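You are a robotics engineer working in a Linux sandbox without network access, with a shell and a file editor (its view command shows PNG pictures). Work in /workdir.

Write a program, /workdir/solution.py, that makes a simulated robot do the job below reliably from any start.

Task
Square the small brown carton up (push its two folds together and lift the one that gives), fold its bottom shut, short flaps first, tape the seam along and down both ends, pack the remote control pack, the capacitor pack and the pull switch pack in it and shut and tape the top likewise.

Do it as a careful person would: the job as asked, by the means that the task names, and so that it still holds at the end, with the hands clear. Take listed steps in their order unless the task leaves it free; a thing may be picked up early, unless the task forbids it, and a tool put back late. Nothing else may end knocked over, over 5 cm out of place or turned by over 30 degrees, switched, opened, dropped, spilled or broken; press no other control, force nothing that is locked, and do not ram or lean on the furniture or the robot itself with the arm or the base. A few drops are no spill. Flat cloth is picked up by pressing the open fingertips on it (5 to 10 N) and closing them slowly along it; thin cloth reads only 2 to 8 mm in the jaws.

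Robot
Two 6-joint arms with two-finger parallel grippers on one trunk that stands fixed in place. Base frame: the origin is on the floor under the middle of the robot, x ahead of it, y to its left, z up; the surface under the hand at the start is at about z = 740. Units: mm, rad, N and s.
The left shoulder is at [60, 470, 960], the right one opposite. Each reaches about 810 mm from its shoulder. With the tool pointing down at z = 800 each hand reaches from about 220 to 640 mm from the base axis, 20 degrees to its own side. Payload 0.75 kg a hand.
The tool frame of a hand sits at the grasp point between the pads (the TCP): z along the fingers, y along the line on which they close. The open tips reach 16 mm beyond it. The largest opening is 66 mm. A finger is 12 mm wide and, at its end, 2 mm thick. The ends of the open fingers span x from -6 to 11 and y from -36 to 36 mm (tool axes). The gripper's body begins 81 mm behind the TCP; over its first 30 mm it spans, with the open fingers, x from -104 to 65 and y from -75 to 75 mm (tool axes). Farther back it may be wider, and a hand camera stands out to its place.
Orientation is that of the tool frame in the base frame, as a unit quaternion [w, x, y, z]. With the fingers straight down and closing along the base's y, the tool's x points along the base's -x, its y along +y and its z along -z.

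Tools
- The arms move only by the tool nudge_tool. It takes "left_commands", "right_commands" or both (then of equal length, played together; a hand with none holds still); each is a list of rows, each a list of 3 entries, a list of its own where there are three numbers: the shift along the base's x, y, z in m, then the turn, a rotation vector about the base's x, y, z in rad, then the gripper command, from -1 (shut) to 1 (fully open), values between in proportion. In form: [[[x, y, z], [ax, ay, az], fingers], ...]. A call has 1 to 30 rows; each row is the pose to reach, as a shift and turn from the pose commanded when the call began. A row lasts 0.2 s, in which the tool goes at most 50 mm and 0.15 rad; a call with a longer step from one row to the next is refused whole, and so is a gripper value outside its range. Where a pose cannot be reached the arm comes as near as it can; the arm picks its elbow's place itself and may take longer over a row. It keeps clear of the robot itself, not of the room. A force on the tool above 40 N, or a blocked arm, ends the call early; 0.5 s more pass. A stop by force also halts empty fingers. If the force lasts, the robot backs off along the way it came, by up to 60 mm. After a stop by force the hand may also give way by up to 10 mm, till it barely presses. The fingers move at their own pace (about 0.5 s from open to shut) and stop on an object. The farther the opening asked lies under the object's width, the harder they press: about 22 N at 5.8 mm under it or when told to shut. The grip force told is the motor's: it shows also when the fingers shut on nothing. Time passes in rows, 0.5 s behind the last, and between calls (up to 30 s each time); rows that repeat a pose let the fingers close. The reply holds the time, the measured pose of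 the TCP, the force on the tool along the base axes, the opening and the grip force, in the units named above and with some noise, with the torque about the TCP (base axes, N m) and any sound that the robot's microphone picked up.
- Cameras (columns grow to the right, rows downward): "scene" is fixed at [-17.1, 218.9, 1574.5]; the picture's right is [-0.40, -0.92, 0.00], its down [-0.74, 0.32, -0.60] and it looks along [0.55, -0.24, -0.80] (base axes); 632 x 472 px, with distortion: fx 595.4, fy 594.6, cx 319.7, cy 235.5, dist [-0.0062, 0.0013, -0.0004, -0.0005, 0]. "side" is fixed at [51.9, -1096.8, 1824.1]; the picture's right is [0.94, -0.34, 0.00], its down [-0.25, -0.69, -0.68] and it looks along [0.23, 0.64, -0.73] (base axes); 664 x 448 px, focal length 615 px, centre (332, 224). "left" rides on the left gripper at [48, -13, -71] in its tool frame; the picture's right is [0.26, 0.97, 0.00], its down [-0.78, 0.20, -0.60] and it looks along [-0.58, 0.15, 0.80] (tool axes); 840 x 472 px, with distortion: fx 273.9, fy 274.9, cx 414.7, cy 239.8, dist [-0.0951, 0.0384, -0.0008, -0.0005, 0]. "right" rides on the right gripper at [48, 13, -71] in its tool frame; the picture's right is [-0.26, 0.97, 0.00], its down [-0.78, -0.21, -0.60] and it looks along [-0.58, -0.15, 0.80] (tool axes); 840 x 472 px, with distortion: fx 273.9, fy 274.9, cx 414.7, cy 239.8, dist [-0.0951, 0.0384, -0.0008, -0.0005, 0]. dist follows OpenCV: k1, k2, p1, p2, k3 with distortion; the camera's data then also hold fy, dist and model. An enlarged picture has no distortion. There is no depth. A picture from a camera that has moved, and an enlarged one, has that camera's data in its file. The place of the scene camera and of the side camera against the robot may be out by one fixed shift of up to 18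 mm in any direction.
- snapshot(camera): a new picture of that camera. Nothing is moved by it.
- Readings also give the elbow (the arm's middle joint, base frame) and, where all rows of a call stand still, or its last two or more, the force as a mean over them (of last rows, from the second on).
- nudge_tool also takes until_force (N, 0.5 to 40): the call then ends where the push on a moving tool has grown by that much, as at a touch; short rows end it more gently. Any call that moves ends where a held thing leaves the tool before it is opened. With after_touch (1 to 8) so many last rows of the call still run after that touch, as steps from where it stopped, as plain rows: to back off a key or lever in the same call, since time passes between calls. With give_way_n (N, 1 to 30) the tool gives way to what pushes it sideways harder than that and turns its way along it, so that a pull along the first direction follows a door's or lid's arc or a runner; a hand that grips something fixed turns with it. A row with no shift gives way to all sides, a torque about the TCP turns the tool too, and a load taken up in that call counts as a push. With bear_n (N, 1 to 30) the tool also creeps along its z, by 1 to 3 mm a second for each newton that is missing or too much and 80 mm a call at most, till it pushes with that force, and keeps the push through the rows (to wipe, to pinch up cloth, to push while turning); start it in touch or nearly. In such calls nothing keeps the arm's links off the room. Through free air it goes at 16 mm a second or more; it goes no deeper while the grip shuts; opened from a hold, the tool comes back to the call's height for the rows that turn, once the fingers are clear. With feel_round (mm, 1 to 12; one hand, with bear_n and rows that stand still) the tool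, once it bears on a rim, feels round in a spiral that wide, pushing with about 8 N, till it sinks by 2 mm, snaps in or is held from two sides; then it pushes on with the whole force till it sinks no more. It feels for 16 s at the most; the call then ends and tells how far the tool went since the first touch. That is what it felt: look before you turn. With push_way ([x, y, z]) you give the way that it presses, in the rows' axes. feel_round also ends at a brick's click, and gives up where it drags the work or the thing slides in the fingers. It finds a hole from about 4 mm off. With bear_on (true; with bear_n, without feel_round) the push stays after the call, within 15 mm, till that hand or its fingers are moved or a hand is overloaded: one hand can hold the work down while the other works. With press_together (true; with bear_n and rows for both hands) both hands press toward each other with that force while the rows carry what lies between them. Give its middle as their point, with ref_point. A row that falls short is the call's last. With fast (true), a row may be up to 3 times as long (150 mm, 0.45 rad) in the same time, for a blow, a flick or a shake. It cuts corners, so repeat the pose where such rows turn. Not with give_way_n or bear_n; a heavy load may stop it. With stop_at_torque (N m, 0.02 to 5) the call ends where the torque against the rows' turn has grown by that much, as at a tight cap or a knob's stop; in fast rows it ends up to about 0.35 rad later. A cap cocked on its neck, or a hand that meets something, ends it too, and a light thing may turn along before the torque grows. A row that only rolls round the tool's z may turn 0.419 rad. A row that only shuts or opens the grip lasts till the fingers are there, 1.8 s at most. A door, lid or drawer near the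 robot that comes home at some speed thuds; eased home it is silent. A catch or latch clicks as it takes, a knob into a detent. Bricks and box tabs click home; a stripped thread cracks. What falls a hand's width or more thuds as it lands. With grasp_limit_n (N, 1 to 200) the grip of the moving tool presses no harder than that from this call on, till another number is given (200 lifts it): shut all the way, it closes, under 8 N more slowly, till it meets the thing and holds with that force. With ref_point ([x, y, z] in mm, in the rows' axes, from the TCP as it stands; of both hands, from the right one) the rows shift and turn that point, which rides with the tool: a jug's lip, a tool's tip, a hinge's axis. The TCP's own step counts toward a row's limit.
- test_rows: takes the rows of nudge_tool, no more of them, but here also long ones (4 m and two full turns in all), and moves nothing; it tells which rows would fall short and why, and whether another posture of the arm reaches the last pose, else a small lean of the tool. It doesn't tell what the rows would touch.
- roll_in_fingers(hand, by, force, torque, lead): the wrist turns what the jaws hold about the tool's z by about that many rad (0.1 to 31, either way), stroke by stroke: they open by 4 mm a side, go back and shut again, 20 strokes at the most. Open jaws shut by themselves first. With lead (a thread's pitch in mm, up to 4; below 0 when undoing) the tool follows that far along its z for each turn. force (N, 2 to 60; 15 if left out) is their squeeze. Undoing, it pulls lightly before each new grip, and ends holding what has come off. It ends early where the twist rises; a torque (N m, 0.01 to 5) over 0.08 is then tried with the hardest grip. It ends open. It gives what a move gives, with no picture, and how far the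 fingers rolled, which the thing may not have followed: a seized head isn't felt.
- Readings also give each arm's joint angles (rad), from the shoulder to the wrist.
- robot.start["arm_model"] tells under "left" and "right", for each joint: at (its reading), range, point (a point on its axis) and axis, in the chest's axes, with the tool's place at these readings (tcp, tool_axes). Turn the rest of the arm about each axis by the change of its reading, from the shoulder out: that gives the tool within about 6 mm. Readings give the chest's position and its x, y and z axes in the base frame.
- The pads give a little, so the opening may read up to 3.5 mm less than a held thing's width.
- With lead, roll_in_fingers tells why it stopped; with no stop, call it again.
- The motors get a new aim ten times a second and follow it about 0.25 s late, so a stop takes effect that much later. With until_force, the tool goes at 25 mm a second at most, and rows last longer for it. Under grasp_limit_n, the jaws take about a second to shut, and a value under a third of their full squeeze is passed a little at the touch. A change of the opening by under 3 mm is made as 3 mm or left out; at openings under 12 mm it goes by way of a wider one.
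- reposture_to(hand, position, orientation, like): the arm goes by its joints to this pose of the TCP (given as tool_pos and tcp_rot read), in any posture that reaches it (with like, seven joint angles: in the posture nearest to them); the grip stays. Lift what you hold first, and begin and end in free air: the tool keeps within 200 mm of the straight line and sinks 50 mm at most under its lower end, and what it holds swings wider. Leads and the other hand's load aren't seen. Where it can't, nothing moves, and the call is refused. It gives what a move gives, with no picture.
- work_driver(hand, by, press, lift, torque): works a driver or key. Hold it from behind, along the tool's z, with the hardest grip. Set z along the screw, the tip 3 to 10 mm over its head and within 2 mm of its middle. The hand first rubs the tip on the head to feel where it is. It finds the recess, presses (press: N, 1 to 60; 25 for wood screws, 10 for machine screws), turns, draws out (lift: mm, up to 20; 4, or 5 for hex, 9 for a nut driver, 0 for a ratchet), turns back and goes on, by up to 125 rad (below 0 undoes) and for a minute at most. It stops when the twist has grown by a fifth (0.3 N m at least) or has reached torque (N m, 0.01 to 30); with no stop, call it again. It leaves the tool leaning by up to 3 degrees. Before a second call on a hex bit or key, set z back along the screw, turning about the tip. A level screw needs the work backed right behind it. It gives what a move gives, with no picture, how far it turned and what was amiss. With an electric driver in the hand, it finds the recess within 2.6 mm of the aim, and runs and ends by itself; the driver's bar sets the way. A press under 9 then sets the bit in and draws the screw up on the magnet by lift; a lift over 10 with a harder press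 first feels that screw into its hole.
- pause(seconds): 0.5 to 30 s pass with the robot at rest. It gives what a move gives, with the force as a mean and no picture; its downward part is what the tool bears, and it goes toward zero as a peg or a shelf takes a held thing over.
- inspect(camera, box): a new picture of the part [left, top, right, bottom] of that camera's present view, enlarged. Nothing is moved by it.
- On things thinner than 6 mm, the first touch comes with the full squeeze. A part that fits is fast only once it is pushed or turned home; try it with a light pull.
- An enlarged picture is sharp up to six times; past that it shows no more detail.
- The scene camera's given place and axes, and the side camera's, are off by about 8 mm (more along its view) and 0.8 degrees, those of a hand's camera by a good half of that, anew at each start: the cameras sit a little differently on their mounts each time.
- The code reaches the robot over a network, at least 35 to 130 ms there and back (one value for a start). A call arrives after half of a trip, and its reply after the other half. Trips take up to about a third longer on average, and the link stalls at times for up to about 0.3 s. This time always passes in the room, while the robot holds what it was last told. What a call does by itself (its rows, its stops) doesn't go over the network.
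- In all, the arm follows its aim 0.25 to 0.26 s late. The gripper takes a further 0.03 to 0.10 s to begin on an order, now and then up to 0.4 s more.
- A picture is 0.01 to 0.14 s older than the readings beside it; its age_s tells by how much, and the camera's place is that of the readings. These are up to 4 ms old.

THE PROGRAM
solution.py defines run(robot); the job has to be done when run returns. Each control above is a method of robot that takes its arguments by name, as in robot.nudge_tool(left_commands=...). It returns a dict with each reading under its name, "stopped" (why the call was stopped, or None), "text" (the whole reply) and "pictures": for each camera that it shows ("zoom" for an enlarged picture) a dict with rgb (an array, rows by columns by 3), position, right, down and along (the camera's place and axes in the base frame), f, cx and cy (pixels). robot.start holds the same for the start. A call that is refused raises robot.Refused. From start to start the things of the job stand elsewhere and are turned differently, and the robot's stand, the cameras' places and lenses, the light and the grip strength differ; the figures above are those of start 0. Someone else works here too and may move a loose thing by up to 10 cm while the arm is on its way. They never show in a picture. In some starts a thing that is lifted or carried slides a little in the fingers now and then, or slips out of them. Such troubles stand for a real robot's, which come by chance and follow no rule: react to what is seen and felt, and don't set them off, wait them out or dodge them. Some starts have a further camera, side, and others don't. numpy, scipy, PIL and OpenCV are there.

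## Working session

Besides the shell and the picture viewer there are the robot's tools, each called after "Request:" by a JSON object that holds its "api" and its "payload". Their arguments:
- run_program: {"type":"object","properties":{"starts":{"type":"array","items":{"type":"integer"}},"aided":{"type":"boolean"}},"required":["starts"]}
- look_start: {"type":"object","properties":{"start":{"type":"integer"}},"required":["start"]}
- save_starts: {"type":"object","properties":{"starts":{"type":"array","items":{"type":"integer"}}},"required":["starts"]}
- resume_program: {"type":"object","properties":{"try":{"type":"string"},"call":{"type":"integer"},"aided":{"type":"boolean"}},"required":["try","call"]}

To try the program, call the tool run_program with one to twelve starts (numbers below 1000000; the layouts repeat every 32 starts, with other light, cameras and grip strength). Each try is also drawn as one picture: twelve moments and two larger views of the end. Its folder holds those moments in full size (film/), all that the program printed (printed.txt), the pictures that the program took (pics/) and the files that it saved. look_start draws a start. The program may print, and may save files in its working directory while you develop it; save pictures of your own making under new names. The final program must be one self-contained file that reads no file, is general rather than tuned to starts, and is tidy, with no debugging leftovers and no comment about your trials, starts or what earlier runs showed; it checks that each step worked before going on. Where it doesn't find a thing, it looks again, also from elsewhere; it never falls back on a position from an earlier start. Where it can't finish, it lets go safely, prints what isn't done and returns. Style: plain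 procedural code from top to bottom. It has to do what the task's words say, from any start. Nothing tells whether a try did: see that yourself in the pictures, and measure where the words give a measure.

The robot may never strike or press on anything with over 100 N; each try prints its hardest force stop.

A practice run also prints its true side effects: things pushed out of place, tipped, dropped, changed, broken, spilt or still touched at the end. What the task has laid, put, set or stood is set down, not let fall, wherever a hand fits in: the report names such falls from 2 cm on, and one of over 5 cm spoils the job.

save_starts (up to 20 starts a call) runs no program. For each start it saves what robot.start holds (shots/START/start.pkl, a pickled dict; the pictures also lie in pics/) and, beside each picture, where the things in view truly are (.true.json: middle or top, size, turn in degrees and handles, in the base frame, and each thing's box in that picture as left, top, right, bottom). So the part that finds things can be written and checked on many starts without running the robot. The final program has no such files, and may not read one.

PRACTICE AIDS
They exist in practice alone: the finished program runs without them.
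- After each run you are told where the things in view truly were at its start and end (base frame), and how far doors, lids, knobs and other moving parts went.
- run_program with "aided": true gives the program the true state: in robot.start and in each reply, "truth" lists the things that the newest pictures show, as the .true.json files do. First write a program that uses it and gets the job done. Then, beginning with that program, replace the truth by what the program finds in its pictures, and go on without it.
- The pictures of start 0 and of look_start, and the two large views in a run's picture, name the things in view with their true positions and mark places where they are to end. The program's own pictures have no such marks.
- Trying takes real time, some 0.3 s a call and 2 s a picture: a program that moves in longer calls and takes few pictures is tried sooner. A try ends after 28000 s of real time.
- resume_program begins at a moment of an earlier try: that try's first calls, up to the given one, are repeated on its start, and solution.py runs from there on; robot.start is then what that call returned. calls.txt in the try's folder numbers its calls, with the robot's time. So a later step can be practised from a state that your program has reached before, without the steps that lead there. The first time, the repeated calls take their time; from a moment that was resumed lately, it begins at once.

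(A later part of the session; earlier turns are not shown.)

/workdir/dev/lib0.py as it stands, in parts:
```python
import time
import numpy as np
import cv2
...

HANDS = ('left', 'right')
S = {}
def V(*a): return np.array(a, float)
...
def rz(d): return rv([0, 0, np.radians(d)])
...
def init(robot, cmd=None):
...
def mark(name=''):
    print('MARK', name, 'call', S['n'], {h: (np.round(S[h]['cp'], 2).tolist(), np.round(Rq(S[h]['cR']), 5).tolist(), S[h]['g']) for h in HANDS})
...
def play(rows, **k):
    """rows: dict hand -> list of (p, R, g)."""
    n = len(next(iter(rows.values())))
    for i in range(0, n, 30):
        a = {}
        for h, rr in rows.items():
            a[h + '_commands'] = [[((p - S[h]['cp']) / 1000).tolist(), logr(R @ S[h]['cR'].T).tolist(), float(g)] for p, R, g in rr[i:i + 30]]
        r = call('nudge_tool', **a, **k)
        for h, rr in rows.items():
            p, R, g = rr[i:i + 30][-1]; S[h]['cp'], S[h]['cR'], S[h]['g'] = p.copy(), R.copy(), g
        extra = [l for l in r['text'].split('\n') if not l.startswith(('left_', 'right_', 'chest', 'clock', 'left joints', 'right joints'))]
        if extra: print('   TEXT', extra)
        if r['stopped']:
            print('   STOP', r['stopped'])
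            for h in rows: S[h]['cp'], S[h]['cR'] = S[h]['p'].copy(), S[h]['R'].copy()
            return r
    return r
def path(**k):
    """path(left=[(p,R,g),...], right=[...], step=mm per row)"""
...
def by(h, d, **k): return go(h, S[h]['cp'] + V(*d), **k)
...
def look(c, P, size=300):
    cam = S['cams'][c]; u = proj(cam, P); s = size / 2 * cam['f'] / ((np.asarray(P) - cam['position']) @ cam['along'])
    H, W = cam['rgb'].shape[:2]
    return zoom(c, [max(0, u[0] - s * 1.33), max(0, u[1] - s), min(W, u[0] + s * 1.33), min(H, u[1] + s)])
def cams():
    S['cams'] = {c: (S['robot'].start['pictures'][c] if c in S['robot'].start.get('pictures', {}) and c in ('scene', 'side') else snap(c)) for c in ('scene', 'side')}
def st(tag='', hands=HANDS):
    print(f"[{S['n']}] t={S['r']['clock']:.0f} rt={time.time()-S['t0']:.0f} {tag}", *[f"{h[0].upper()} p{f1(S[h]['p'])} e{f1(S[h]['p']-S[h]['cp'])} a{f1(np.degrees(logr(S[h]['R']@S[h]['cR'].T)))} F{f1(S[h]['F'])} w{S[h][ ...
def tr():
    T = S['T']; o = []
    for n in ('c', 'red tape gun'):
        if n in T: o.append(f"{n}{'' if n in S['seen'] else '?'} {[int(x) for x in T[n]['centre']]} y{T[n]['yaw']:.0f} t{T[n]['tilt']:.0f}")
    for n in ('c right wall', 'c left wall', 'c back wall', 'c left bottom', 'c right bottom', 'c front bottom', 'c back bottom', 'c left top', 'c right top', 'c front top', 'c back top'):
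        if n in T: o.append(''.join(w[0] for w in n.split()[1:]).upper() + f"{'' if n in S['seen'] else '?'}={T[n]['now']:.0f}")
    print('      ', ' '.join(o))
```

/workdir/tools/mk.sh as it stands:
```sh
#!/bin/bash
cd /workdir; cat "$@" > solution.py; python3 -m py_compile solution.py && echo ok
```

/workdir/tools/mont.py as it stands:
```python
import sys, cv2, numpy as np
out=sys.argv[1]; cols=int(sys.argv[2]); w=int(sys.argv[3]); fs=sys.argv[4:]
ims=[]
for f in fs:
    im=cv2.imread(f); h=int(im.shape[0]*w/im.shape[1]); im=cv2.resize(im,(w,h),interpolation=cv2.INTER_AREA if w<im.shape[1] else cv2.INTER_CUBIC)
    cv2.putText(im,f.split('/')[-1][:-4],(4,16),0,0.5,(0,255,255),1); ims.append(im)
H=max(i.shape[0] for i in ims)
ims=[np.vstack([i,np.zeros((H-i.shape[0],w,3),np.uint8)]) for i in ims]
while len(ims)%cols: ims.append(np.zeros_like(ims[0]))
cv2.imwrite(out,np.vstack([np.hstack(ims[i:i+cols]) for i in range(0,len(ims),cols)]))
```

Request:
{"api": "run_program", "payload": {"starts": [4], "aided": true}}

```text
start 4: the program ran to its end; ended at 17 s after 17 calls; force stops 0; side effects: none; picture: runs/004_start4/film.png
truly, at the start (base frame, mm): small brown carton middle [413.0, 74.0, 742.0], turned -87.0 degrees; remote control pack middle [602.0, -57.0, 755.0], turned -100.0 degrees; small brown carton inside top [368.0, 72.0, 818.0], turned -87.0 degrees; capacitor pack middle [609.0, -261.0, 759.0], turned -67.0 degrees; pull switch pack middle [466.0, -301.0, 757.0], turned -80.0 degrees; small brown carton left bottom flap middle [326.0, 104.0, 748.0], turned to 0.0 degrees (shut 90.0, open 0.0); small brown carton left wall middle [411.0, 109.0, 748.0], turned to 2.0 degrees (shut 90.0, open 0.0); small brown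 carton front bottom flap middle [324.0, 69.0, 742.0], turned to 0.0 degrees (shut 90.0, open 0.0); small brown carton back bottom flap middle [332.0, -81.0, 751.0], turned to 0.0 degrees (shut 90.0, open 0.0); small brown carton right bottom flap middle [338.0, -115.0, 744.0], turned to -0.0 degrees (shut 90.0, open 0.0); small brown carton left top flap middle [496.0, 114.0, 748.0], turned to 0.0 degrees (shut 90.0, open 0.0); small brown carton front top flap middle [501.0, 79.0, 742.0], turned to 0.0 degrees (shut 90.0, open 0.0); red tape gun middle [409.0, 312.0, 769.0], turned 16.0 degrees; small brown carton back wall middle [421.0, -76.0, 751.0], turned to 178.0 degrees (shut 90.0, open 0.0); small brown carton right wall middle [423.0, -111.0, 744.0], turned to 2.0 degrees (shut 90.0, open 0.0); small brown carton back top flap middle [510.0, -71.0, 751.0], turned to 0.0 degrees (shut 90.0, open 0.0)
truly, at the end (base frame, mm): small brown carton middle [413.0, 74.0, 742.0], turned -87.0 degrees; remote control pack middle [602.0, -57.0, 755.0], turned -100.0 degrees; small brown carton inside top [368.0, 72.0, 818.0], turned -87.0 degrees; capacitor pack middle [609.0, -261.0, 759.0], turned -67.0 degrees; pull switch pack middle [466.0, -301.0, 757.0], turned -80.0 degrees; small brown carton right wall middle [423.0, -111.0, 744.0], turned to 2.0 degrees (shut 90.0, open 0.0); small brown carton left wall middle [411.0, 109.0, 748.0], turned to 2.0 degrees (shut 90.0, open 0.0); red tape gun middle [409.0, 312.0, 769.0], turned 16.0 degrees; small brown carton right bottom flap middle [338.0, -115.0, 744.0], turned to -0.0 degrees (shut 90.0, open 0.0); small brown carton left top flap middle [496.0, 114.0, 748.0], turned to 0.0 degrees (shut 90.0, open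 0.0); small brown carton back wall middle [421.0, -76.0, 751.0], turned to 178.0 degrees (shut 90.0, open 0.0); small brown carton right top flap middle [508.0, -106.0, 744.0], turned to -0.0 degrees (shut 90.0, open 0.0); small brown carton left bottom flap middle [326.0, 104.0, 748.0], turned to 0.0 degrees (shut 90.0, open 0.0); small brown carton back bottom flap middle [332.0, -81.0, 751.0], turned to 0.0 degrees (shut 90.0, open 0.0); small brown carton front top flap middle [501.0, 79.0, 742.0], turned to 0.0 degrees (shut 90.0, open 0.0); small brown carton back top flap middle [510.0, -71.0, 751.0], turned to 0.0 degrees (shut 90.0, open 0.0)
truly, parts that move: small brown carton left bottom flap turns from 90 (shut) to 0 (open) degrees: 0 at the start, 0 to 0 on the way, 0 at the end; small brown carton left wall turns from 90 (shut) to 0 (open) degrees: 2 at the start, 2 to 2 on the way, 2 at the end; small brown carton front bottom flap turns from 90 (shut) to 0 (open) degrees: 0 at the start, 0 to 0 on the way, 0 at the end; small brown carton back bottom flap turns from 90 (shut) to 0 (open) degrees: 0 at the start, 0 to 0 on the way, 0 at the end; small brown carton right bottom flap turns from 90 (shut) to 0 (open) degrees: -0 at the start, -0 to -0 on the way, -0 at the end; small brown carton left top flap turns from 90 (shut) to 0 (open) degrees: 0 at the start, 0 to 0 on the way, 0 at the end; small brown carton front top flap turns from 90 (shut) to 0 (open) degrees: 0 at the start, 0 to 0 on the way, 0 at the end; small brown carton back wall turns from 90 (shut) to 0 (open) degrees: 178 at the start, 178 to 178 on the way, 178 at the end
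tool's z of: [3.142, -2.967]
chest position: [0.1, 0.1, 960.0]
chest axes: [[1.0, 0.0, 0.0001], [0.0, 1.0, 0.0001], [-0.0001, -0.0001, 1.0]]
stopped in row 8 (left hand): the force on the tool changed by as much as was asked; the commanded pose now lies on the row's line, as far along as the tool got
[11] t=12 rt=11  L p[404.7, 206.7, 751.3] e[-0.8, 1.1, -0.6] a[0.4, 0.1, -0.2] F[1.9, -0.5, -1.8] w0.0 R p[422.7, -212.6, 823.9] e[-5.2, -2.0, 1.9] a[0.2, 0.3, -0.3] F[0.1, -0.9, 0.9] w0.0
[12] t=13 rt=11  L p[404.5, 206.7, 751.3] e[-1.0, 1.1, -0.6] a[0.4, 0.2, -0.3] F[1.5, -1.1, -1.9] w0.0 R p[424.0, -211.9, 788.9] e[-3.9, -1.3, 6.9] a[0.5, -0.1, -0.3] F[0.6, 0.3, 1.8] w0.0
   TEXT ["stopped in row 8 (right hand): the force on the tool changed by as much as was asked; the commanded pose now lies on the row's line, as far along as the tool got"]
   STOP stopped in row 8 (right hand): the force on the tool changed by as much as was asked; the commanded pose now lies on the row's line, as far along as the tool got
[13] t=16 rt=13  L p[404.2, 206.6, 751.3] e[-1.3, 1.0, -0.6] a[0.4, 0.2, -0.3] F[-0.8, 0.3, 1.2] w0.0 R p[421.2, -212.8, 754.7] e[0.0, 0.0, 0.0] a[0.0, 0.0, 0.0] F[-0.7, -1.8, 3.8] w0.0
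clock: 15.7
left_tool_pos: [404.2, 206.6, 751.3]
left_tcp_rot: [0.007, -0.029, 0.985, -0.169]
left_force: [-0.8, 0.3, 1.2]
left_moment: [0.05, -0.02, 0.0]
left_opening: 0.0
left_gripper_force: 25.7
left_joint angles: [0.525, 0.574, 0.0, 1.925, 0.588, 0.522, 0.087]
left_elbow: [244.1, 362.9, 1180.2]
right_tool_pos: [421.2, -212.8, 754.7]
right_tcp_rot: [-0.009, -0.021, 0.962, 0.271]
right_force: [-0.7, -1.8, 3.8]
right_moment: [0.05, -0.03, -0.05]
right_opening: 0.0
right_gripper_force: 26.1
right_joint angles: [0.394, 0.621, 0.0, 1.899, 0.946, 0.654, -0.429]
right_elbow: [266.2, -384.1, 1169.0]
right joints allow a turn about the tool's z of: [3.491, -2.618]
chest position: [0.1, 0.1, 960.0]
chest axes: [[1.0, 0.0, 0.0001], [0.0, 1.0, 0.0], [-0.0001, 0.0, 1.0]]
stopped in row 8 (right hand): the force on the tool changed by as much as was asked; the commanded pose now lies on the row's line, as far along as the tool got
[14] t=16 rt=14  L p[404.2, 206.6, 751.3] e[-1.3, 1.0, -0.6] a[0.4, 0.2, -0.3] F[-0.9, 0.5, 0.3] w0.0 R p[421.2, -212.8, 754.8] e[0.0, 0.0, 0.1] a[-0.1, 0.1, -0.1] F[-1.8, -1.3, 3.4] w0.0
MARK  call 17 {'left': ([405.5, 205.6, 751.9], [0.00901, -0.03102, 0.98455, -0.1721], -1), 'right': ([421.2, -212.8, 754.7], [-0.009, -0.02101, 0.96229, 0.27108], -1)}
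```

```bash
cd /workdir; head -12 runs/004_start4/printed.txt | cut -c1-300; ls runs/004_start4/pics/*.png; python3 tools/mont.py view/a.png 2 840 runs/004_start4/pics/00[1-9]_*.png
```

```text
[1] t=2 rt=1  L p[378.0, 311.9, 934.6] e[-1.0, -0.1, 4.6] a[-0.5, -0.8, 0.6] F[-2.1, 0.8, 1.5] w66.0 R p[267.9, -106.7, 1059.5] e[0.0, 0.0, -0.1] a[0.0, 0.0, 0.0] F[0.6, 0.9, 0.5] w66.0
[3] t=4 rt=3  L p[465.6, 351.8, 862.2] e[-3.4, -0.2, 2.2] a[-0.4, 0.0, 0.6] F[-7.0, 1.1, 0.1] w66.0 R p[267.8, -106.8, 1059.4] e[-0.1, -0.1, -0.2] a[0.0, 0.0, 0.1] F[0.1, 0.6, 0.9] w66.0
[6] t=8 rt=6  L p[405.3, 206.8, 827.2] e[-0.9, 3.0, 5.2] a[-0.1, -0.0, 0.1] F[-0.7, 0.4, 2.7] w0.0 R p[422.0, -213.3, 824.0] e[-5.9, -2.7, 2.0] a[0.0, 0.4, -0.3] F[-3.4, -2.2, 1.4] w0.0
[9] t=9 rt=8  L p[405.5, 205.1, 788.3] e[-0.7, 1.3, 6.3] a[-0.5, -0.4, 0.2] F[-0.2, 0.0, 2.1] w0.0 R p[422.4, -212.7, 823.8] e[-5.5, -2.1, 1.8] a[0.2, 0.4, -0.3] F[-2.0, -1.3, 1.4] w0.0
   TEXT ["stopped in row 8 (left hand): the force on the tool changed by as much as was asked; the commanded pose now lies on the row's line, as far along as the tool got"]
   STOP stopped in row 8 (left hand): the force on the tool changed by as much as was asked; the commanded pose now lies on the row's line, as far along as the tool got
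[10] t=12 rt=10  L p[405.5, 205.6, 751.9] e[0.0, 0.0, 0.0] a[0.0, 0.0, 0.0] F[1.6, -1.9, 3.8] w0.0 R p[422.7, -212.6, 823.9] e[-5.2, -2.0, 1.9] a[0.2, 0.3, -0.3] F[1.5, -0.3, -0.1] w0.0
clock: 11.5
left_tool_pos: [405.5, 205.6, 751.9]
left_tcp_rot: [0.009, -0.031, 0.984, -0.172]
left_force: [1.6, -1.9, 3.8]
left_moment: [0.59, -0.16, 0.18]
runs/004_start4/pics/000_left.png
runs/004_start4/pics/000_right.png
runs/004_start4/pics/000_scene.png
runs/004_start4/pics/000_side.png
runs/004_start4/pics/002_left.png
runs/004_start4/pics/004_left.png
runs/004_start4/pics/008_zoom.png
runs/004_start4/pics/009_zoom.png
runs/004_start4/pics/018_scene.png
runs/004_start4/pics/019_left.png
runs/004_start4/pics/020_right.png
```

View /workdir/view/a.png

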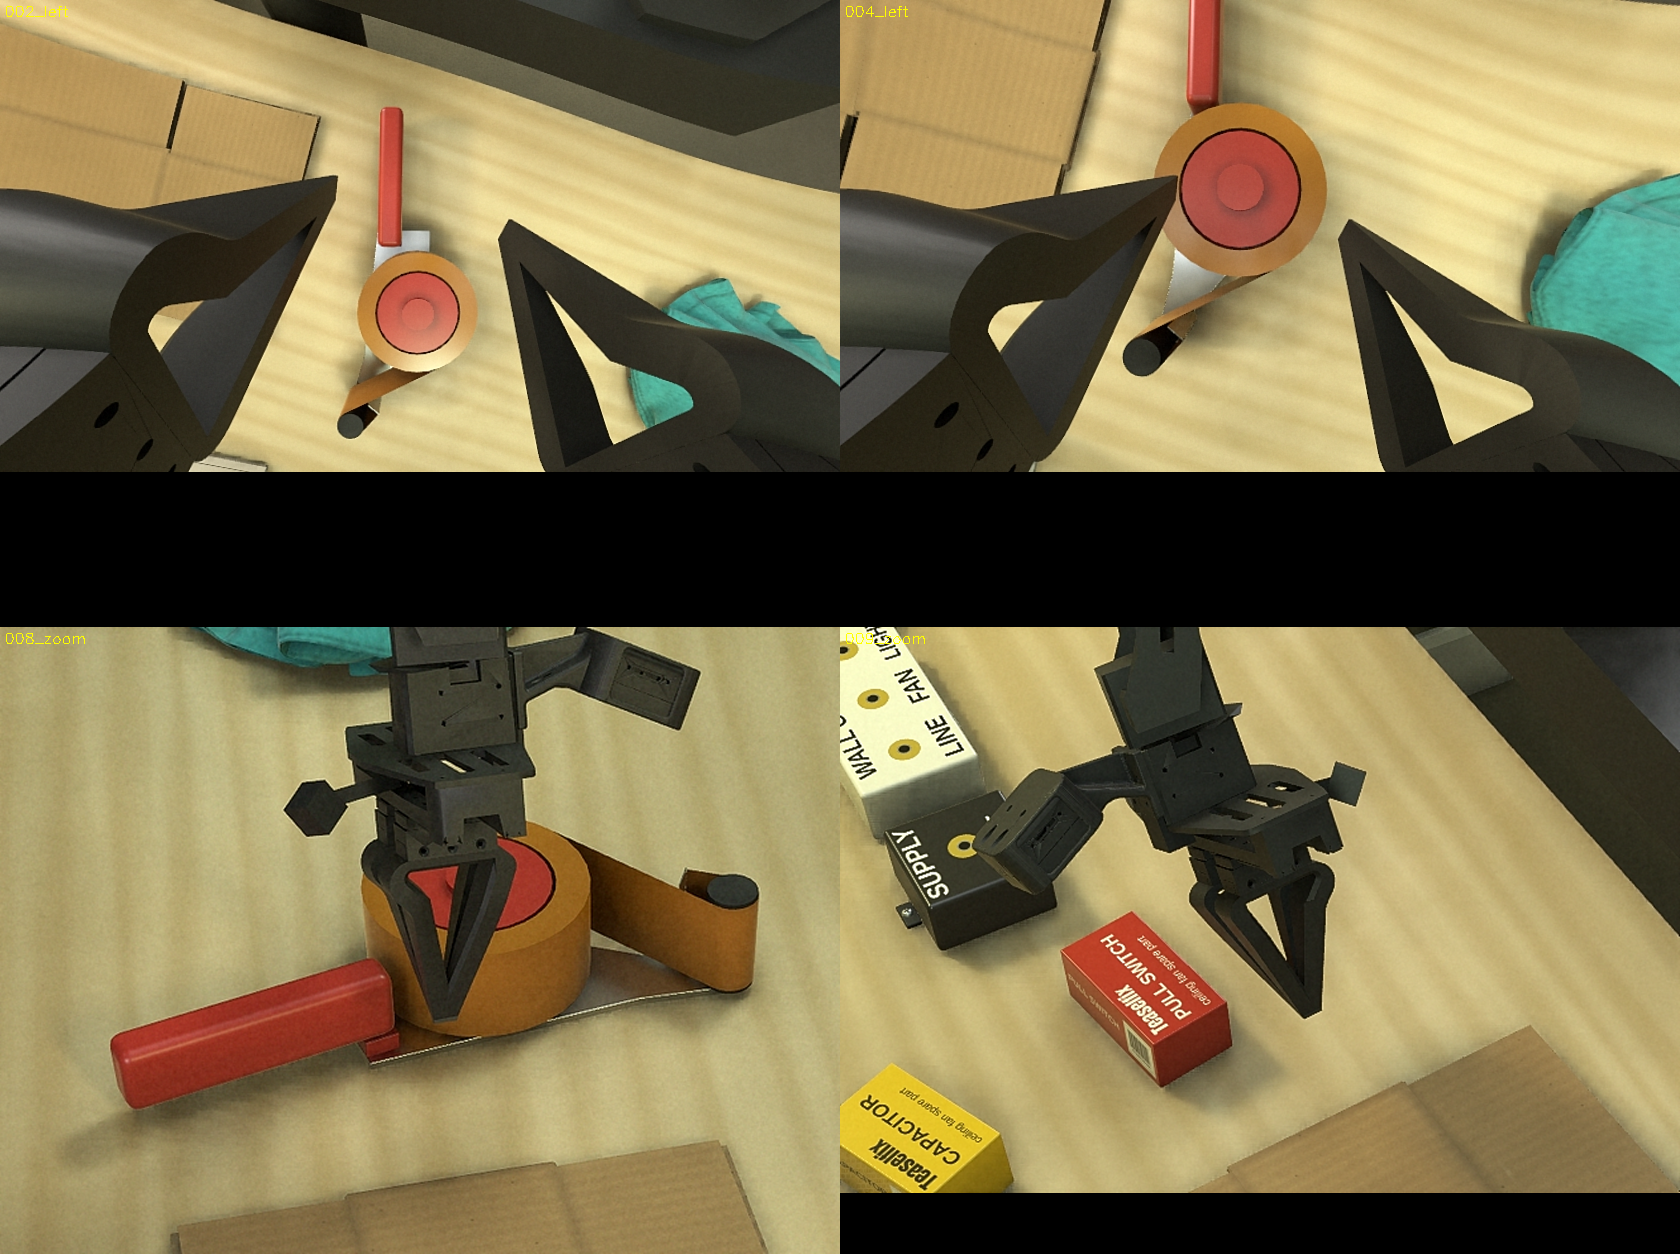

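```bash
cd /workdir; cat > dev/e2.py <<'E'
def run(robot):
    init(robot, {'left': ([405.5, 205.6, 751.9], [0.00901, -0.03102, 0.98455, -0.1721], -1), 'right': ([421.2, -212.8, 754.7], [-0.009, -0.02101, 0.96229, 0.27108], -1)}); cams()
    T = S['T']; c = V(*T['c']['centre']); u = rz(T['c']['yaw']) @ V(1,0,0)
    Z = V(0,0,1)
    by('left', u*8+Z*1); st(); tr()
    for i in range(5):
        by('right', -u*6+Z*0.3); st(); tr()
    look('side', S['right']['p'], 150); look('scene', S['left']['p'], 150)
    for i in range(4):
        by('right', -u*2+Z*8); st(); tr()
    look('side', S['right']['p'], 250)
    mark()
E
tools/mk.sh dev/lib0.py dev/e2.py
```

```text
ok
```

Request:
{"api": "resume_program", "payload": {"try": "runs/004_start4", "call": 17, "aided": true}}

```text
start 4: the program ran to its end; ended at 26 s after 15 calls; force stops 0; side effects: spares carton left is still touched; picture: runs/005_start4/film.png
truly, at the start (base frame, mm): small brown carton middle [413.0, 74.0, 742.0], turned -87.0 degrees; remote control pack middle [602.0, -57.0, 755.0], turned -100.0 degrees; small brown carton inside top [368.0, 72.0, 818.0], turned -87.0 degrees; capacitor pack middle [609.0, -261.0, 759.0], turned -67.0 degrees; pull switch pack middle [466.0, -301.0, 757.0], turned -80.0 degrees; small brown carton left bottom flap middle [326.0, 104.0, 748.0], turned to 0.0 degrees (shut 90.0, open 0.0); small brown carton left wall middle [411.0, 109.0, 748.0], turned to 2.0 degrees (shut 90.0, open 0.0); small brown carton front bottom flap middle [324.0, 69.0, 742.0], turned to 0.0 degrees (shut 90.0, open 0.0); small brown carton back bottom flap middle [332.0, -81.0, 751.0], turned to 0.0 degrees (shut 90.0, open 0.0); small brown carton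 right bottom flap middle [338.0, -115.0, 744.0], turned to -0.0 degrees (shut 90.0, open 0.0); small brown carton left top flap middle [496.0, 114.0, 748.0], turned to 0.0 degrees (shut 90.0, open 0.0); small brown carton front top flap middle [501.0, 79.0, 742.0], turned to 0.0 degrees (shut 90.0, open 0.0); red tape gun middle [409.0, 312.0, 769.0], turned 16.0 degrees; small brown carton back wall middle [421.0, -76.0, 751.0], turned to 178.0 degrees (shut 90.0, open 0.0); small brown carton right wall middle [423.0, -111.0, 744.0], turned to 2.0 degrees (shut 90.0, open 0.0); small brown carton back top flap middle [510.0, -71.0, 751.0], turned to 0.0 degrees (shut 90.0, open 0.0)
truly, at the end (base frame, mm): small brown carton middle [412.0, 87.0, 742.0], turned -87.0 degrees; remote control pack middle [602.0, -57.0, 755.0], turned -100.0 degrees; small brown carton inside top [367.0, 84.0, 818.0], turned -87.0 degrees; capacitor pack middle [609.0, -261.0, 759.0], turned -67.0 degrees; pull switch pack middle [466.0, -301.0, 757.0], turned -80.0 degrees; small brown carton left wall middle [410.0, 122.0, 748.0], turned to 2.0 degrees (shut 90.0, open 0.0); small brown carton right wall middle [421.0, -98.0, 744.0], turned to 2.0 degrees (shut 90.0, open 0.0); small brown carton left top flap middle [495.0, 126.0, 748.0], turned to 0.0 degrees (shut 90.0, open 0.0); small brown carton right bottom flap middle [336.0, -102.0, 744.0], turned to -0.0 degrees (shut 90.0, open 0.0); red tape gun middle [409.0, 312.0, 769.0], turned 16.0 degrees; small brown carton back wall middle [419.0, -63.0, 751.0], turned to 178.0 degrees (shut 90.0, open 0.0); small brown carton left bottom flap middle [325.0, 117.0, 748.0], turned to 0.0 degrees (shut 90.0, open 0.0); small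 brown carton back bottom flap middle [331.0, -67.0, 751.0], turned to 0.0 degrees (shut 90.0, open 0.0); small brown carton front top flap middle [501.0, 91.0, 742.0], turned to 0.0 degrees (shut 90.0, open 0.0); small brown carton back top flap middle [508.0, -59.0, 751.0], turned to 0.0 degrees (shut 90.0, open 0.0); small brown carton front bottom flap middle [323.0, 82.0, 742.0], turned to 0.0 degrees (shut 90.0, open 0.0)
truly, parts that move: small brown carton left bottom flap turns from 90 (shut) to 0 (open) degrees: 0 at the start, 0 to 0 on the way, 0 at the end; small brown carton left wall turns from 90 (shut) to 0 (open) degrees: 2 at the start, 2 to 2 on the way, 2 at the end; small brown carton front bottom flap turns from 90 (shut) to 0 (open) degrees: 0 at the start, 0 to 0 on the way, 0 at the end; small brown carton back bottom flap turns from 90 (shut) to 0 (open) degrees: 0 at the start, 0 to 0 on the way, 0 at the end; small brown carton right bottom flap turns from 90 (shut) to 0 (open) degrees: -0 at the start, -0 to -0 on the way, -0 at the end; small brown carton left top flap turns from 90 (shut) to 0 (open) degrees: 0 at the start, 0 to 0 on the way, 0 at the end; small brown carton front top flap turns from 90 (shut) to 0 (open) degrees: 0 at the start, 0 to 0 on the way, 0 at the end; small brown carton back wall turns from 90 (shut) to 0 (open) degrees: 178 at the start, 178 to 178 on the way, 178 at the end
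-87 t0 red tape gun [409, 312, 769] y16 t0 RW=2 LW=2 BW=178 LB=0 RB=-0 FB?=0 BB=0 LT=0 RT=-0 FT=0 BT=0
[6] t=20 rt=4  L p[405.0, 199.4, 753.5] e[-0.9, 1.8, 0.6] a[0.1, -0.0, -0.2] F[-3.1, 2.9, 1.7] w0.0 R p[420.1, -196.0, 758.3] e[-0.2, -1.2, 2.7] a[0.0, 0.0, -0.0] F[-3.2, -2.3, 2.4] w0.0
       c [413, 74, 742] y-87 t0 red tape gun [409, 312, 769] y16 t0 RW=2 LW=2 BW=178 LB=0 RB=-0 FB?=0 BB=0 LT=0 RT=-0 FT=0 BT=0
[7] t=21 rt=5  L p[405.1, 199.4, 753.5] e[-0.8, 1.8, 0.6] a[0.1, -0.0, -0.2] F[-1.9, 1.9, 1.0] w0.0 R p[420.1, -190.6, 758.4] e[0.2, -1.8, 2.5] a[-0.1, -0.1, -0.1] F[-2.9, -1.6, 2.4] w0.0
       c [412, 79, 742] y-87 t0 red tape gun [409, 312, 769] y16 t0 RW=2 LW=2 BW=178 LB=0 RB=-0 FB?=0 BB=0 LT=0 RT=-0 FT=0 BT=0
[8] t=22 rt=6  L p[405.2, 199.3, 753.5] e[-0.7, 1.7, 0.6] a[0.1, -0.0, -0.2] F[-2.5, 2.6, 2.5] w0.0 R p[419.8, -185.1, 758.7] e[0.2, -2.3, 2.5] a[-0.1, -0.1, -0.1] F[-2.4, -2.4, 2.5] w0.0
       c [412, 85, 742] y-87 t0 red tape gun [409, 312, 769] y16 t0 RW=2 LW=2 BW=178 LB=0 RB=-0 FB?=0 BB=0 LT=0 RT=-0 FT=0 BT=0
[11] t=23 rt=9  L p[405.2, 199.2, 753.5] e[-0.7, 1.6, 0.6] a[0.1, -0.0, -0.2] F[-2.6, 0.9, 0.5] w0.0 R p[418.3, -184.5, 758.3] e[-1.2, -3.7, -5.9] a[-0.7, 0.5, -0.3] F[-1.4, -0.7, -2.1] w0.0
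       c [412, 85, 742] y-87 t0 red tape gun [409, 312, 769] y16 t0 RW=2 LW=2 BW=178 LB=0 RB=-0 FB?=0 BB=0 LT=0 RT=-0 FT=0 BT=0
[12] t=24 rt=10  L p[405.3, 199.1, 753.5] e[-0.6, 1.5, 0.6] a[0.1, -0.1, -0.2] F[-3.4, 0.1, 0.6] w0.0 R p[416.9, -183.3, 761.8] e[-2.5, -4.5, -10.4] a[-0.9, 1.0, -0.3] F[0.5, -1.6, -3.5] w0.0
       c [412, 86, 742] y-87 t0 red tape gun [409, 312, 769] y16 t0 RW=2 LW=2 BW=178 LB=0 RB=-0 FB?=0 BB=0 LT=0 RT=-0 FT=0 BT=0
[13] t=25 rt=11  L p[405.3, 199.1, 753.5] e[-0.6, 1.5, 0.6] a[0.1, -0.1, -0.2] F[-1.5, 1.3, 1.2] w0.0 R p[416.5, -180.9, 770.3] e[-2.8, -4.1, -9.9] a[-0.9, 0.9, -0.2] F[-0.4, 0.2, -4.0] w0.0
       c [412, 87, 742] y-87 t0 red tape gun [409, 312, 769] y16 t0 RW=2 LW=2 BW=178 LB=0 RB=-0 FB?=0 BB=0 LT=0 RT=-0 FT=0 BT=0
[14] t=26 rt=12  L p[405.4, 199.1, 753.5] e[-0.5, 1.5, 0.6] a[0.1, -0.1, -0.2] F[-2.0, 1.9, 0.8] w0.0 R p[416.5, -179.0, 777.9] e[-2.7, -4.1, -10.3] a[-0.9, 0.9, -0.3] F[-0.2, 1.1, -3.2] w0.0
       c [412, 87, 742] y-87 t0 red tape gun [409, 312, 769] y16 t0 RW=2 LW=2 BW=178 LB=0 RB=-0 FB?=0 BB=0 LT=0 RT=-0 FT=0 BT=0
MARK  call 15 {'left': ([405.92, 197.61, 752.9], [0.00901, -0.03102, 0.98455, -0.1721], -1), 'right': ([419.21, -174.85, 788.2], [-0.009, -0.02101, 0.96229, 0.27108], -1)}
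```

```bash
cd /workdir; ls runs/005_start4/pics/*.png; python3 tools/mont.py view/a.png 3 600 runs/005_start4/pics/*zoom.png
```

```text
runs/005_start4/pics/021_right.png
runs/005_start4/pics/022_scene.png
runs/005_start4/pics/023_side.png
runs/005_start4/pics/031_zoom.png
runs/005_start4/pics/032_zoom.png
runs/005_start4/pics/037_zoom.png
```

View /workdir/view/a.png

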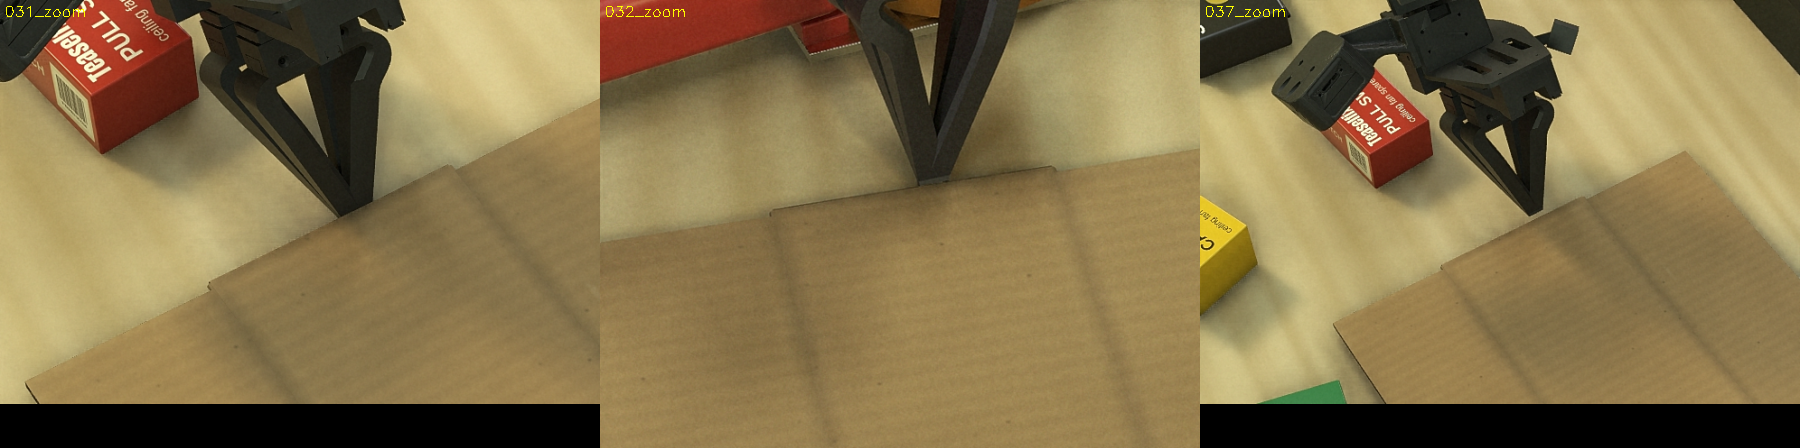

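```bash
cd /workdir; sed -n 16,28p runs/005_start4/calls.txt; python3 - <<'E'
import re
s=open('dev/lib0.py').read()
s=s.replace('import time\n','import time, builtins\n')
s=s.replace("HANDS = ('left', 'right')","""LOG = open('log.txt', 'w')
def print(*a, **k):
    builtins.print(*a, file=LOG, flush=True)
HANDS = ('left', 'right')""")
s=s.replace("""        if extra: print('   TEXT', extra)
        if r['stopped']:
            print('   STOP', r['stopped'])""","""        if extra: print('   TEXT', str(extra)[:260])
        if r['stopped']:""")
open('dev/lib0.py','w').write(s)
E
cat > dev/e2.py <<'E'
def run(robot):
    init(robot, {'left': ([405.5, 205.6, 751.9], [0.00901, -0.03102, 0.98455, -0.1721], -1), 'right': ([421.2, -212.8, 754.7], [-0.009, -0.02101, 0.96229, 0.27108], -1)}); cams()
    T = S['T']; c = V(*T['c']['centre']); u = rz(T['c']['yaw']) @ V(1,0,0)
    Z = V(0,0,1)
    by('left', u*12-Z*1)
    by('right', -u*30-Z*1, step=10); st(); tr()
    for i in range(4):
        by('right', -u*5); st(); tr()
    look('side', S['right']['p'], 150); look('scene', S['left']['p'], 150)
    for i in range(5):
        by('right', -u*3+Z*8); st(); tr()
    look('side', S['right']['p'], 250)
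    mark()
E
tools/mk.sh dev/lib0.py dev/e2.py
```

```text
16 16.7 s snapshot
17 16.9 s snapshot
18 17.0 s snapshot
19 17.1 s snapshot
20 17.9 s nudge_tool
21 18.8 s nudge_tool
22 19.6 s nudge_tool
23 20.4 s nudge_tool
24 21.2 s nudge_tool
25 22.0 s nudge_tool
26 22.1 s inspect
27 22.2 s inspect
28 23.1 s nudge_tool
ok
```

Request:
{"api": "resume_program", "payload": {"try": "runs/004_start4", "call": 17, "aided": true}}

```text
start 4: the program ran to its end; ended at 27 s after 16 calls; force stops 0; side effects: spares carton is still touched; spares carton left is still touched; spares carton right is still touched; picture: runs/006_start4/film.png
truly, at the start (base frame, mm): small brown carton middle [413.0, 74.0, 742.0], turned -87.0 degrees; remote control pack middle [602.0, -57.0, 755.0], turned -100.0 degrees; small brown carton inside top [368.0, 72.0, 818.0], turned -87.0 degrees; capacitor pack middle [609.0, -261.0, 759.0], turned -67.0 degrees; pull switch pack middle [466.0, -301.0, 757.0], turned -80.0 degrees; small brown carton left bottom flap middle [326.0, 104.0, 748.0], turned to 0.0 degrees (shut 90.0, open 0.0); small brown carton left wall middle [411.0, 109.0, 748.0], turned to 2.0 degrees (shut 90.0, open 0.0); small brown carton front bottom flap middle [324.0, 69.0, 742.0], turned to 0.0 degrees (shut 90.0, open 0.0); small brown carton back bottom flap middle [332.0, -81.0, 751.0], turned to 0.0 degrees (shut 90.0, open 0.0); small brown carton right bottom flap middle [338.0, -115.0, 744.0], turned to -0.0 degrees (shut 90.0, open 0.0); small brown carton left top flap middle [496.0, 114.0, 748.0], turned to 0.0 degrees (shut 90.0, open 0.0); small brown carton front top flap middle [501.0, 79.0, 742.0], turned to 0.0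 degrees (shut 90.0, open 0.0); red tape gun middle [409.0, 312.0, 769.0], turned 16.0 degrees; small brown carton back wall middle [421.0, -76.0, 751.0], turned to 178.0 degrees (shut 90.0, open 0.0); small brown carton right wall middle [423.0, -111.0, 744.0], turned to 2.0 degrees (shut 90.0, open 0.0); small brown carton back top flap middle [510.0, -71.0, 751.0], turned to 0.0 degrees (shut 90.0, open 0.0)
truly, at the end (base frame, mm): small brown carton middle [419.0, 94.0, 748.0], turned -87.0 degrees; remote control pack middle [602.0, -57.0, 755.0], turned -100.0 degrees; small brown carton inside top [374.0, 96.0, 825.0], turned -87.0 degrees; capacitor pack middle [609.0, -261.0, 759.0], turned -67.0 degrees; pull switch pack middle [466.0, -301.0, 757.0], turned -80.0 degrees; small brown carton left wall middle [417.0, 129.0, 753.0], turned to 2.0 degrees (shut 90.0, open 0.0); small brown carton right wall middle [430.0, -91.0, 762.0], turned to 2.0 degrees (shut 90.0, open 0.0); red tape gun middle [409.0, 312.0, 769.0], turned 16.0 degrees; small brown carton left top flap middle [502.0, 134.0, 753.0], turned to 0.0 degrees (shut 90.0, open 0.0); small brown carton right bottom flap middle [345.0, -95.0, 762.0], turned to -0.0 degrees (shut 90.0, open 0.0); small brown carton back wall middle [428.0, -55.0, 766.0], turned to 178.0 degrees (shut 90.0, open 0.0); small brown carton left bottom flap middle [332.0, 124.0, 753.0], turned to 0.0 degrees (shut 90.0, open 0.0); small brown carton front top flap middle [508.0, 99.0, 748.0], turned to 0.0 degrees (shut 90.0, open 0.0); small brown carton back bottom flap middle [339.0, -60.0, 766.0], turned to 0.0 degrees (shut 90.0, open 0.0); small brown carton back top flap middle [516.0, -50.0, 766.0], turned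 to 0.0 degrees (shut 90.0, open 0.0); small brown carton front bottom flap middle [330.0, 89.0, 748.0], turned to 0.0 degrees (shut 90.0, open 0.0)
truly, parts that move: small brown carton left bottom flap turns from 90 (shut) to 0 (open) degrees: 0 at the start, 0 to 0 on the way, 0 at the end; small brown carton left wall turns from 90 (shut) to 0 (open) degrees: 2 at the start, 2 to 2 on the way, 2 at the end; small brown carton front bottom flap turns from 90 (shut) to 0 (open) degrees: 0 at the start, 0 to 0 on the way, 0 at the end; small brown carton back bottom flap turns from 90 (shut) to 0 (open) degrees: 0 at the start, 0 to 0 on the way, 0 at the end; small brown carton right bottom flap turns from 90 (shut) to 0 (open) degrees: -0 at the start, -0 to -0 on the way, -0 at the end; small brown carton left top flap turns from 90 (shut) to 0 (open) degrees: 0 at the start, 0 to 0 on the way, 0 at the end; small brown carton front top flap turns from 90 (shut) to 0 (open) degrees: 0 at the start, 0 to 0 on the way, 0 at the end; small brown carton back wall turns from 90 (shut) to 0 (open) degrees: 178 at the start, 178 to 178 on the way, 178 at the end
```

```bash
cd /workdir; R=$(ls -d runs/* | tail -1); cat $R/log.txt; python3 tools/mont.py view/a.png 3 500 $R/pics/*zoom.png
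```

```text
[4] t=19 rt=3  L p[404.4, 195.7, 752.3] e[-1.7, 2.1, 1.4] a[0.1, -0.0, -0.2] F[-3.5, 2.5, 1.5] w0.0 R p[419.9, -185.6, 755.9] e[0.3, -2.8, 2.2] a[-0.1, -0.1, -0.3] F[-3.7, -3.1, 2.8] w0.0
       c [412, 83, 742] y-87 t0 red tape gun [409, 312, 769] y16 t0 RW=2 LW=2 BW=178 LB=0 RB=-0 FB?=0 BB=0 LT=0 RT=-0 FT=0 BT=0
[5] t=20 rt=5  L p[405.1, 196.2, 752.3] e[-1.0, 2.6, 1.4] a[0.2, -0.0, -0.2] F[-3.1, 2.7, 2.5] w0.0 R p[422.5, -184.6, 755.1] e[3.1, -6.8, 1.4] a[-0.3, -0.1, -0.5] F[-3.7, -4.3, 2.9] w0.0
       c [413, 84, 742] y-86 t0 red tape gun [409, 312, 769] y16 t0 RW=2 LW=2 BW=178 LB=0 RB=-0 FB?=0 BB=0 LT=0 RT=-0 FT=0 BT=0
[6] t=21 rt=6  L p[406.5, 198.3, 752.2] e[0.4, 4.7, 1.3] a[0.2, -0.1, 0.0] F[-2.9, 3.9, 2.1] w0.0 R p[424.1, -182.1, 755.3] e[5.0, -9.2, 1.6] a[-0.4, -0.2, -0.8] F[-4.1, -6.2, 3.1] w0.0
       c [414, 87, 742] y-86 t0 red tape gun [409, 312, 769] y16 t0 RW=2 LW=2 BW=178 LB=0 RB=-0 FB?=0 BB=0 LT=0 RT=-0 FT=0 BT=0
[7] t=22 rt=7  L p[407.6, 200.0, 751.9] e[1.5, 6.4, 1.0] a[0.4, -0.1, 0.1] F[-1.8, 5.4, 2.8] w0.0 R p[426.0, -180.8, 755.7] e[7.2, -12.9, 2.0] a[-0.4, -0.2, -1.1] F[-3.7, -8.3, 4.1] w0.0
       c [416, 88, 742] y-86 t0 red tape gun [409, 312, 769] y16 t0 RW=2 LW=2 BW=178 LB=0 RB=-0 FB?=0 BB=0 LT=0 RT=-0 FT=0 BT=0
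[8] t=23 rt=9  L p[408.8, 201.4, 752.0] e[2.7, 7.8, 1.1] a[0.4, -0.0, 0.4] F[-2.4, 7.2, 3.5] w0.0 R p[427.6, -179.1, 755.4] e[9.0, -16.2, 1.7] a[-0.5, -0.2, -1.5] F[-4.8, -9.9, 5.5] w0.0
       c [417, 90, 742] y-86 t0 red tape gun [409, 312, 769] y16 t0 RW=2 LW=2 BW=178 LB=0 RB=-0 FB?=0 BB=0 LT=0 RT=-0 FT=0 BT=0
[11] t=24 rt=11  L p[408.9, 201.5, 752.0] e[2.8, 7.9, 1.1] a[0.4, -0.0, 0.4] F[-2.9, 5.9, 3.4] w0.0 R p[427.6, -178.9, 755.4] e[9.2, -19.0, -6.3] a[-1.0, 0.3, -1.8] F[-1.6, -9.2, 0.1] w0.0
       c [417, 90, 742] y-86 t0 red tape gun [409, 312, 769] y16 t0 RW=2 LW=2 BW=178 LB=0 RB=-0 FB?=0 BB=0 LT=0 RT=-0 FT=0 BT=0
[12] t=24 rt=13  L p[410.7, 204.1, 751.7] e[4.6, 10.5, 0.8] a[0.5, -0.1, 0.6] F[-1.2, 7.3, 1.1] w0.0 R p[423.7, -176.4, 755.9] e[5.4, -19.5, -13.8] a[-1.5, 0.9, -1.6] F[-0.2, -5.6, -4.7] w0.0
       c [417, 92, 742] y-87 t0 red tape gun [409, 312, 769] y16 t0 RW=2 LW=2 BW=178 LB=0 RB=-0 FB?=0 BB=0 LT=0 RT=-0 FT=0 BT=0
[13] t=25 rt=14  L p[410.9, 204.6, 751.5] e[4.8, 11.0, 0.6] a[0.5, -0.1, 0.6] F[-2.0, 8.2, 3.3] w0.0 R p[424.2, -175.5, 762.5] e[6.1, -21.6, -15.2] a[-1.6, 1.0, -1.7] F[-0.4, -7.3, -4.6] w0.0
       c [418, 93, 744] y-87 t1 red tape gun [409, 312, 769] y16 t0 RW=2 LW=2 BW=178 LB=0 RB=-0 FB?=0 BB=0 LT=0 RT=-0 FT=0 BT=0
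[14] t=26 rt=15  L p[411.2, 205.1, 751.4] e[5.1, 11.5, 0.5] a[0.5, -0.2, 0.7] F[-2.9, 6.6, 2.8] w0.0 R p[425.7, -175.1, 769.9] e[7.7, -24.2, -15.8] a[-1.7, 1.0, -2.1] F[0.9, -7.7, -4.9] w0.0
       c [418, 93, 746] y-87 t2 red tape gun [409, 312, 769] y16 t0 RW=2 LW=2 BW=178 LB=0 RB=-0 FB?=0 BB=0 LT=0 RT=-0 FT=0 BT=0
[15] t=27 rt=16  L p[411.5, 205.5, 751.4] e[5.4, 11.9, 0.5] a[0.5, -0.2, 0.7] F[-1.9, 8.0, 5.0] w0.0 R p[427.6, -173.9, 778.1] e[9.8, -26.0, -15.6] a[-1.8, 1.0, -2.3] F[1.6, -9.5, -4.7] w0.0
       c [419, 94, 748] y-87 t3 red tape gun [409, 312, 769] y16 t0 RW=2 LW=2 BW=178 LB=0 RB=-0 FB?=0 BB=0 LT=0 RT=-0 FT=0 BT=0
MARK  call 16 {'left': ([406.13, 193.62, 750.9], [0.00901, -0.03102, 0.98455, -0.1721], -1), 'right': ([417.8, -147.89, 793.7], [-0.009, -0.02101, 0.96229, 0.27108], -1)}
```

```bash
cd /workdir; cat > dev/e2.py <<'E'
def run(robot):
    init(robot, {'left': ([405.5, 205.6, 751.9], [0.00901, -0.03102, 0.98455, -0.1721], -1), 'right': ([421.2, -212.8, 754.7], [-0.009, -0.02101, 0.96229, 0.27108], -1)}); cams()
    T = S['T']; c = V(*T['c']['centre']); u = rz(T['c']['yaw']) @ V(1,0,0)
    Z = V(0,0,1); X = V(1,0,0)
    by('left', u*22-Z*1)
    by('right', -u*40+Z*3, step=10); st(); tr()
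    for i in range(5):
        path(left=[(S['left']['cp']+u*6-X*2,None,None)], right=[(S['right']['cp']-u*7-X*3+Z*2,None,None)]); st(); tr()
        if T['c right wall']['now']>5: break
    look('side', S['right']['p'], 150); look('scene', S['left']['p'], 150)
    for i in range(4):
        by('right', -u*3+Z*8); st(); tr()
    look('side', S['right']['p'], 250)
    mark()
E
tools/mk.sh dev/lib0.py dev/e2.py; cat > tools/last.sh <<'E'
#!/bin/bash
cd /workdir; R=$(ls -d runs/* | sort -t/ -k2 -n | tail -1); echo $R; cat $R/log.txt | cut -c1-330; cat $R/printed.txt | tail -15
E
chmod +x tools/last.sh; sed -i "s/for n in ('c', 'red tape gun'):/for n in S.get('show', ('c',)):/" dev/lib0.py;  tools/mk.sh dev/lib0.py dev/e2.py
```

```text
ok
ok
```

Request:
{"api": "resume_program", "payload": {"try": "runs/004_start4", "call": 17, "aided": true}}

```text
start 4: the program ran to its end; ended at 28 s after 16 calls; force stops 0; side effects: spares carton is still touched; spares carton left is still touched; picture: runs/007_start4/film.png
truly, at the start (base frame, mm): small brown carton middle [413.0, 74.0, 742.0], turned -87.0 degrees; remote control pack middle [602.0, -57.0, 755.0], turned -100.0 degrees; small brown carton inside top [368.0, 72.0, 818.0], turned -87.0 degrees; capacitor pack middle [609.0, -261.0, 759.0], turned -67.0 degrees; pull switch pack middle [466.0, -301.0, 757.0], turned -80.0 degrees; small brown carton left bottom flap middle [326.0, 104.0, 748.0], turned to 0.0 degrees (shut 90.0, open 0.0); small brown carton left wall middle [411.0, 109.0, 748.0], turned to 2.0 degrees (shut 90.0, open 0.0); small brown carton front bottom flap middle [324.0, 69.0, 742.0], turned to 0.0 degrees (shut 90.0, open 0.0); small brown carton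 back bottom flap middle [332.0, -81.0, 751.0], turned to 0.0 degrees (shut 90.0, open 0.0); small brown carton right bottom flap middle [338.0, -115.0, 744.0], turned to -0.0 degrees (shut 90.0, open 0.0); small brown carton left top flap middle [496.0, 114.0, 748.0], turned to 0.0 degrees (shut 90.0, open 0.0); small brown carton front top flap middle [501.0, 79.0, 742.0], turned to 0.0 degrees (shut 90.0, open 0.0); red tape gun middle [409.0, 312.0, 769.0], turned 16.0 degrees; small brown carton back wall middle [421.0, -76.0, 751.0], turned to 178.0 degrees (shut 90.0, open 0.0); small brown carton right wall middle [423.0, -111.0, 744.0], turned to 2.0 degrees (shut 90.0, open 0.0); small brown carton back top flap middle [510.0, -71.0, 751.0], turned to 0.0 degrees (shut 90.0, open 0.0)
truly, at the end (base frame, mm): small brown carton middle [425.0, 80.0, 742.0], turned -87.0 degrees; remote control pack middle [602.0, -57.0, 755.0], turned -100.0 degrees; small brown carton inside top [381.0, 78.0, 818.0], turned -87.0 degrees; capacitor pack middle [609.0, -261.0, 759.0], turned -67.0 degrees; pull switch pack middle [466.0, -301.0, 757.0], turned -80.0 degrees; small brown carton left wall middle [423.0, 115.0, 748.0], turned to 2.0 degrees (shut 90.0, open 0.0); small brown carton right wall middle [434.0, -105.0, 744.0], turned to 2.0 degrees (shut 90.0, open 0.0); small brown carton left top flap middle [508.0, 120.0, 748.0], turned to 0.0 degrees (shut 90.0, open 0.0); small brown carton right bottom flap middle [350.0, -109.0, 744.0], turned to -0.0 degrees (shut 90.0, open 0.0); small brown carton back wall middle [433.0, -69.0, 751.0], turned to 178.0 degrees (shut 90.0, open 0.0); red tape gun middle [409.0, 312.0, 769.0], turned 16.0 degrees; small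 brown carton left bottom flap middle [338.0, 111.0, 748.0], turned to 0.0 degrees (shut 90.0, open 0.0); small brown carton back bottom flap middle [344.0, -74.0, 751.0], turned to 0.0 degrees (shut 90.0, open 0.0); small brown carton front top flap middle [514.0, 85.0, 742.0], turned to 0.0 degrees (shut 90.0, open 0.0); small brown carton front bottom flap middle [336.0, 76.0, 742.0], turned to 0.0 degrees (shut 90.0, open 0.0); small brown carton back top flap middle [521.0, -65.0, 751.0], turned to 0.0 degrees (shut 90.0, open 0.0)
truly, parts that move: small brown carton left bottom flap turns from 90 (shut) to 0 (open) degrees: 0 at the start, 0 to 0 on the way, 0 at the end; small brown carton left wall turns from 90 (shut) to 0 (open) degrees: 2 at the start, 2 to 2 on the way, 2 at the end; small brown carton front bottom flap turns from 90 (shut) to 0 (open) degrees: 0 at the start, 0 to 0 on the way, 0 at the end; small brown carton back bottom flap turns from 90 (shut) to 0 (open) degrees: 0 at the start, 0 to 0 on the way, 0 at the end; small brown carton right bottom flap turns from 90 (shut) to 0 (open) degrees: -0 at the start, -0 to -0 on the way, -0 at the end; small brown carton left top flap turns from 90 (shut) to 0 (open) degrees: 0 at the start, 0 to 0 on the way, 0 at the end; small brown carton front top flap turns from 90 (shut) to 0 (open) degrees: 0 at the start, 0 to 0 on the way, 0 at the end; small brown carton back wall turns from 90 (shut) to 0 (open) degrees: 178 at the start, 178 to 178 on the way, 178 at the end
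```

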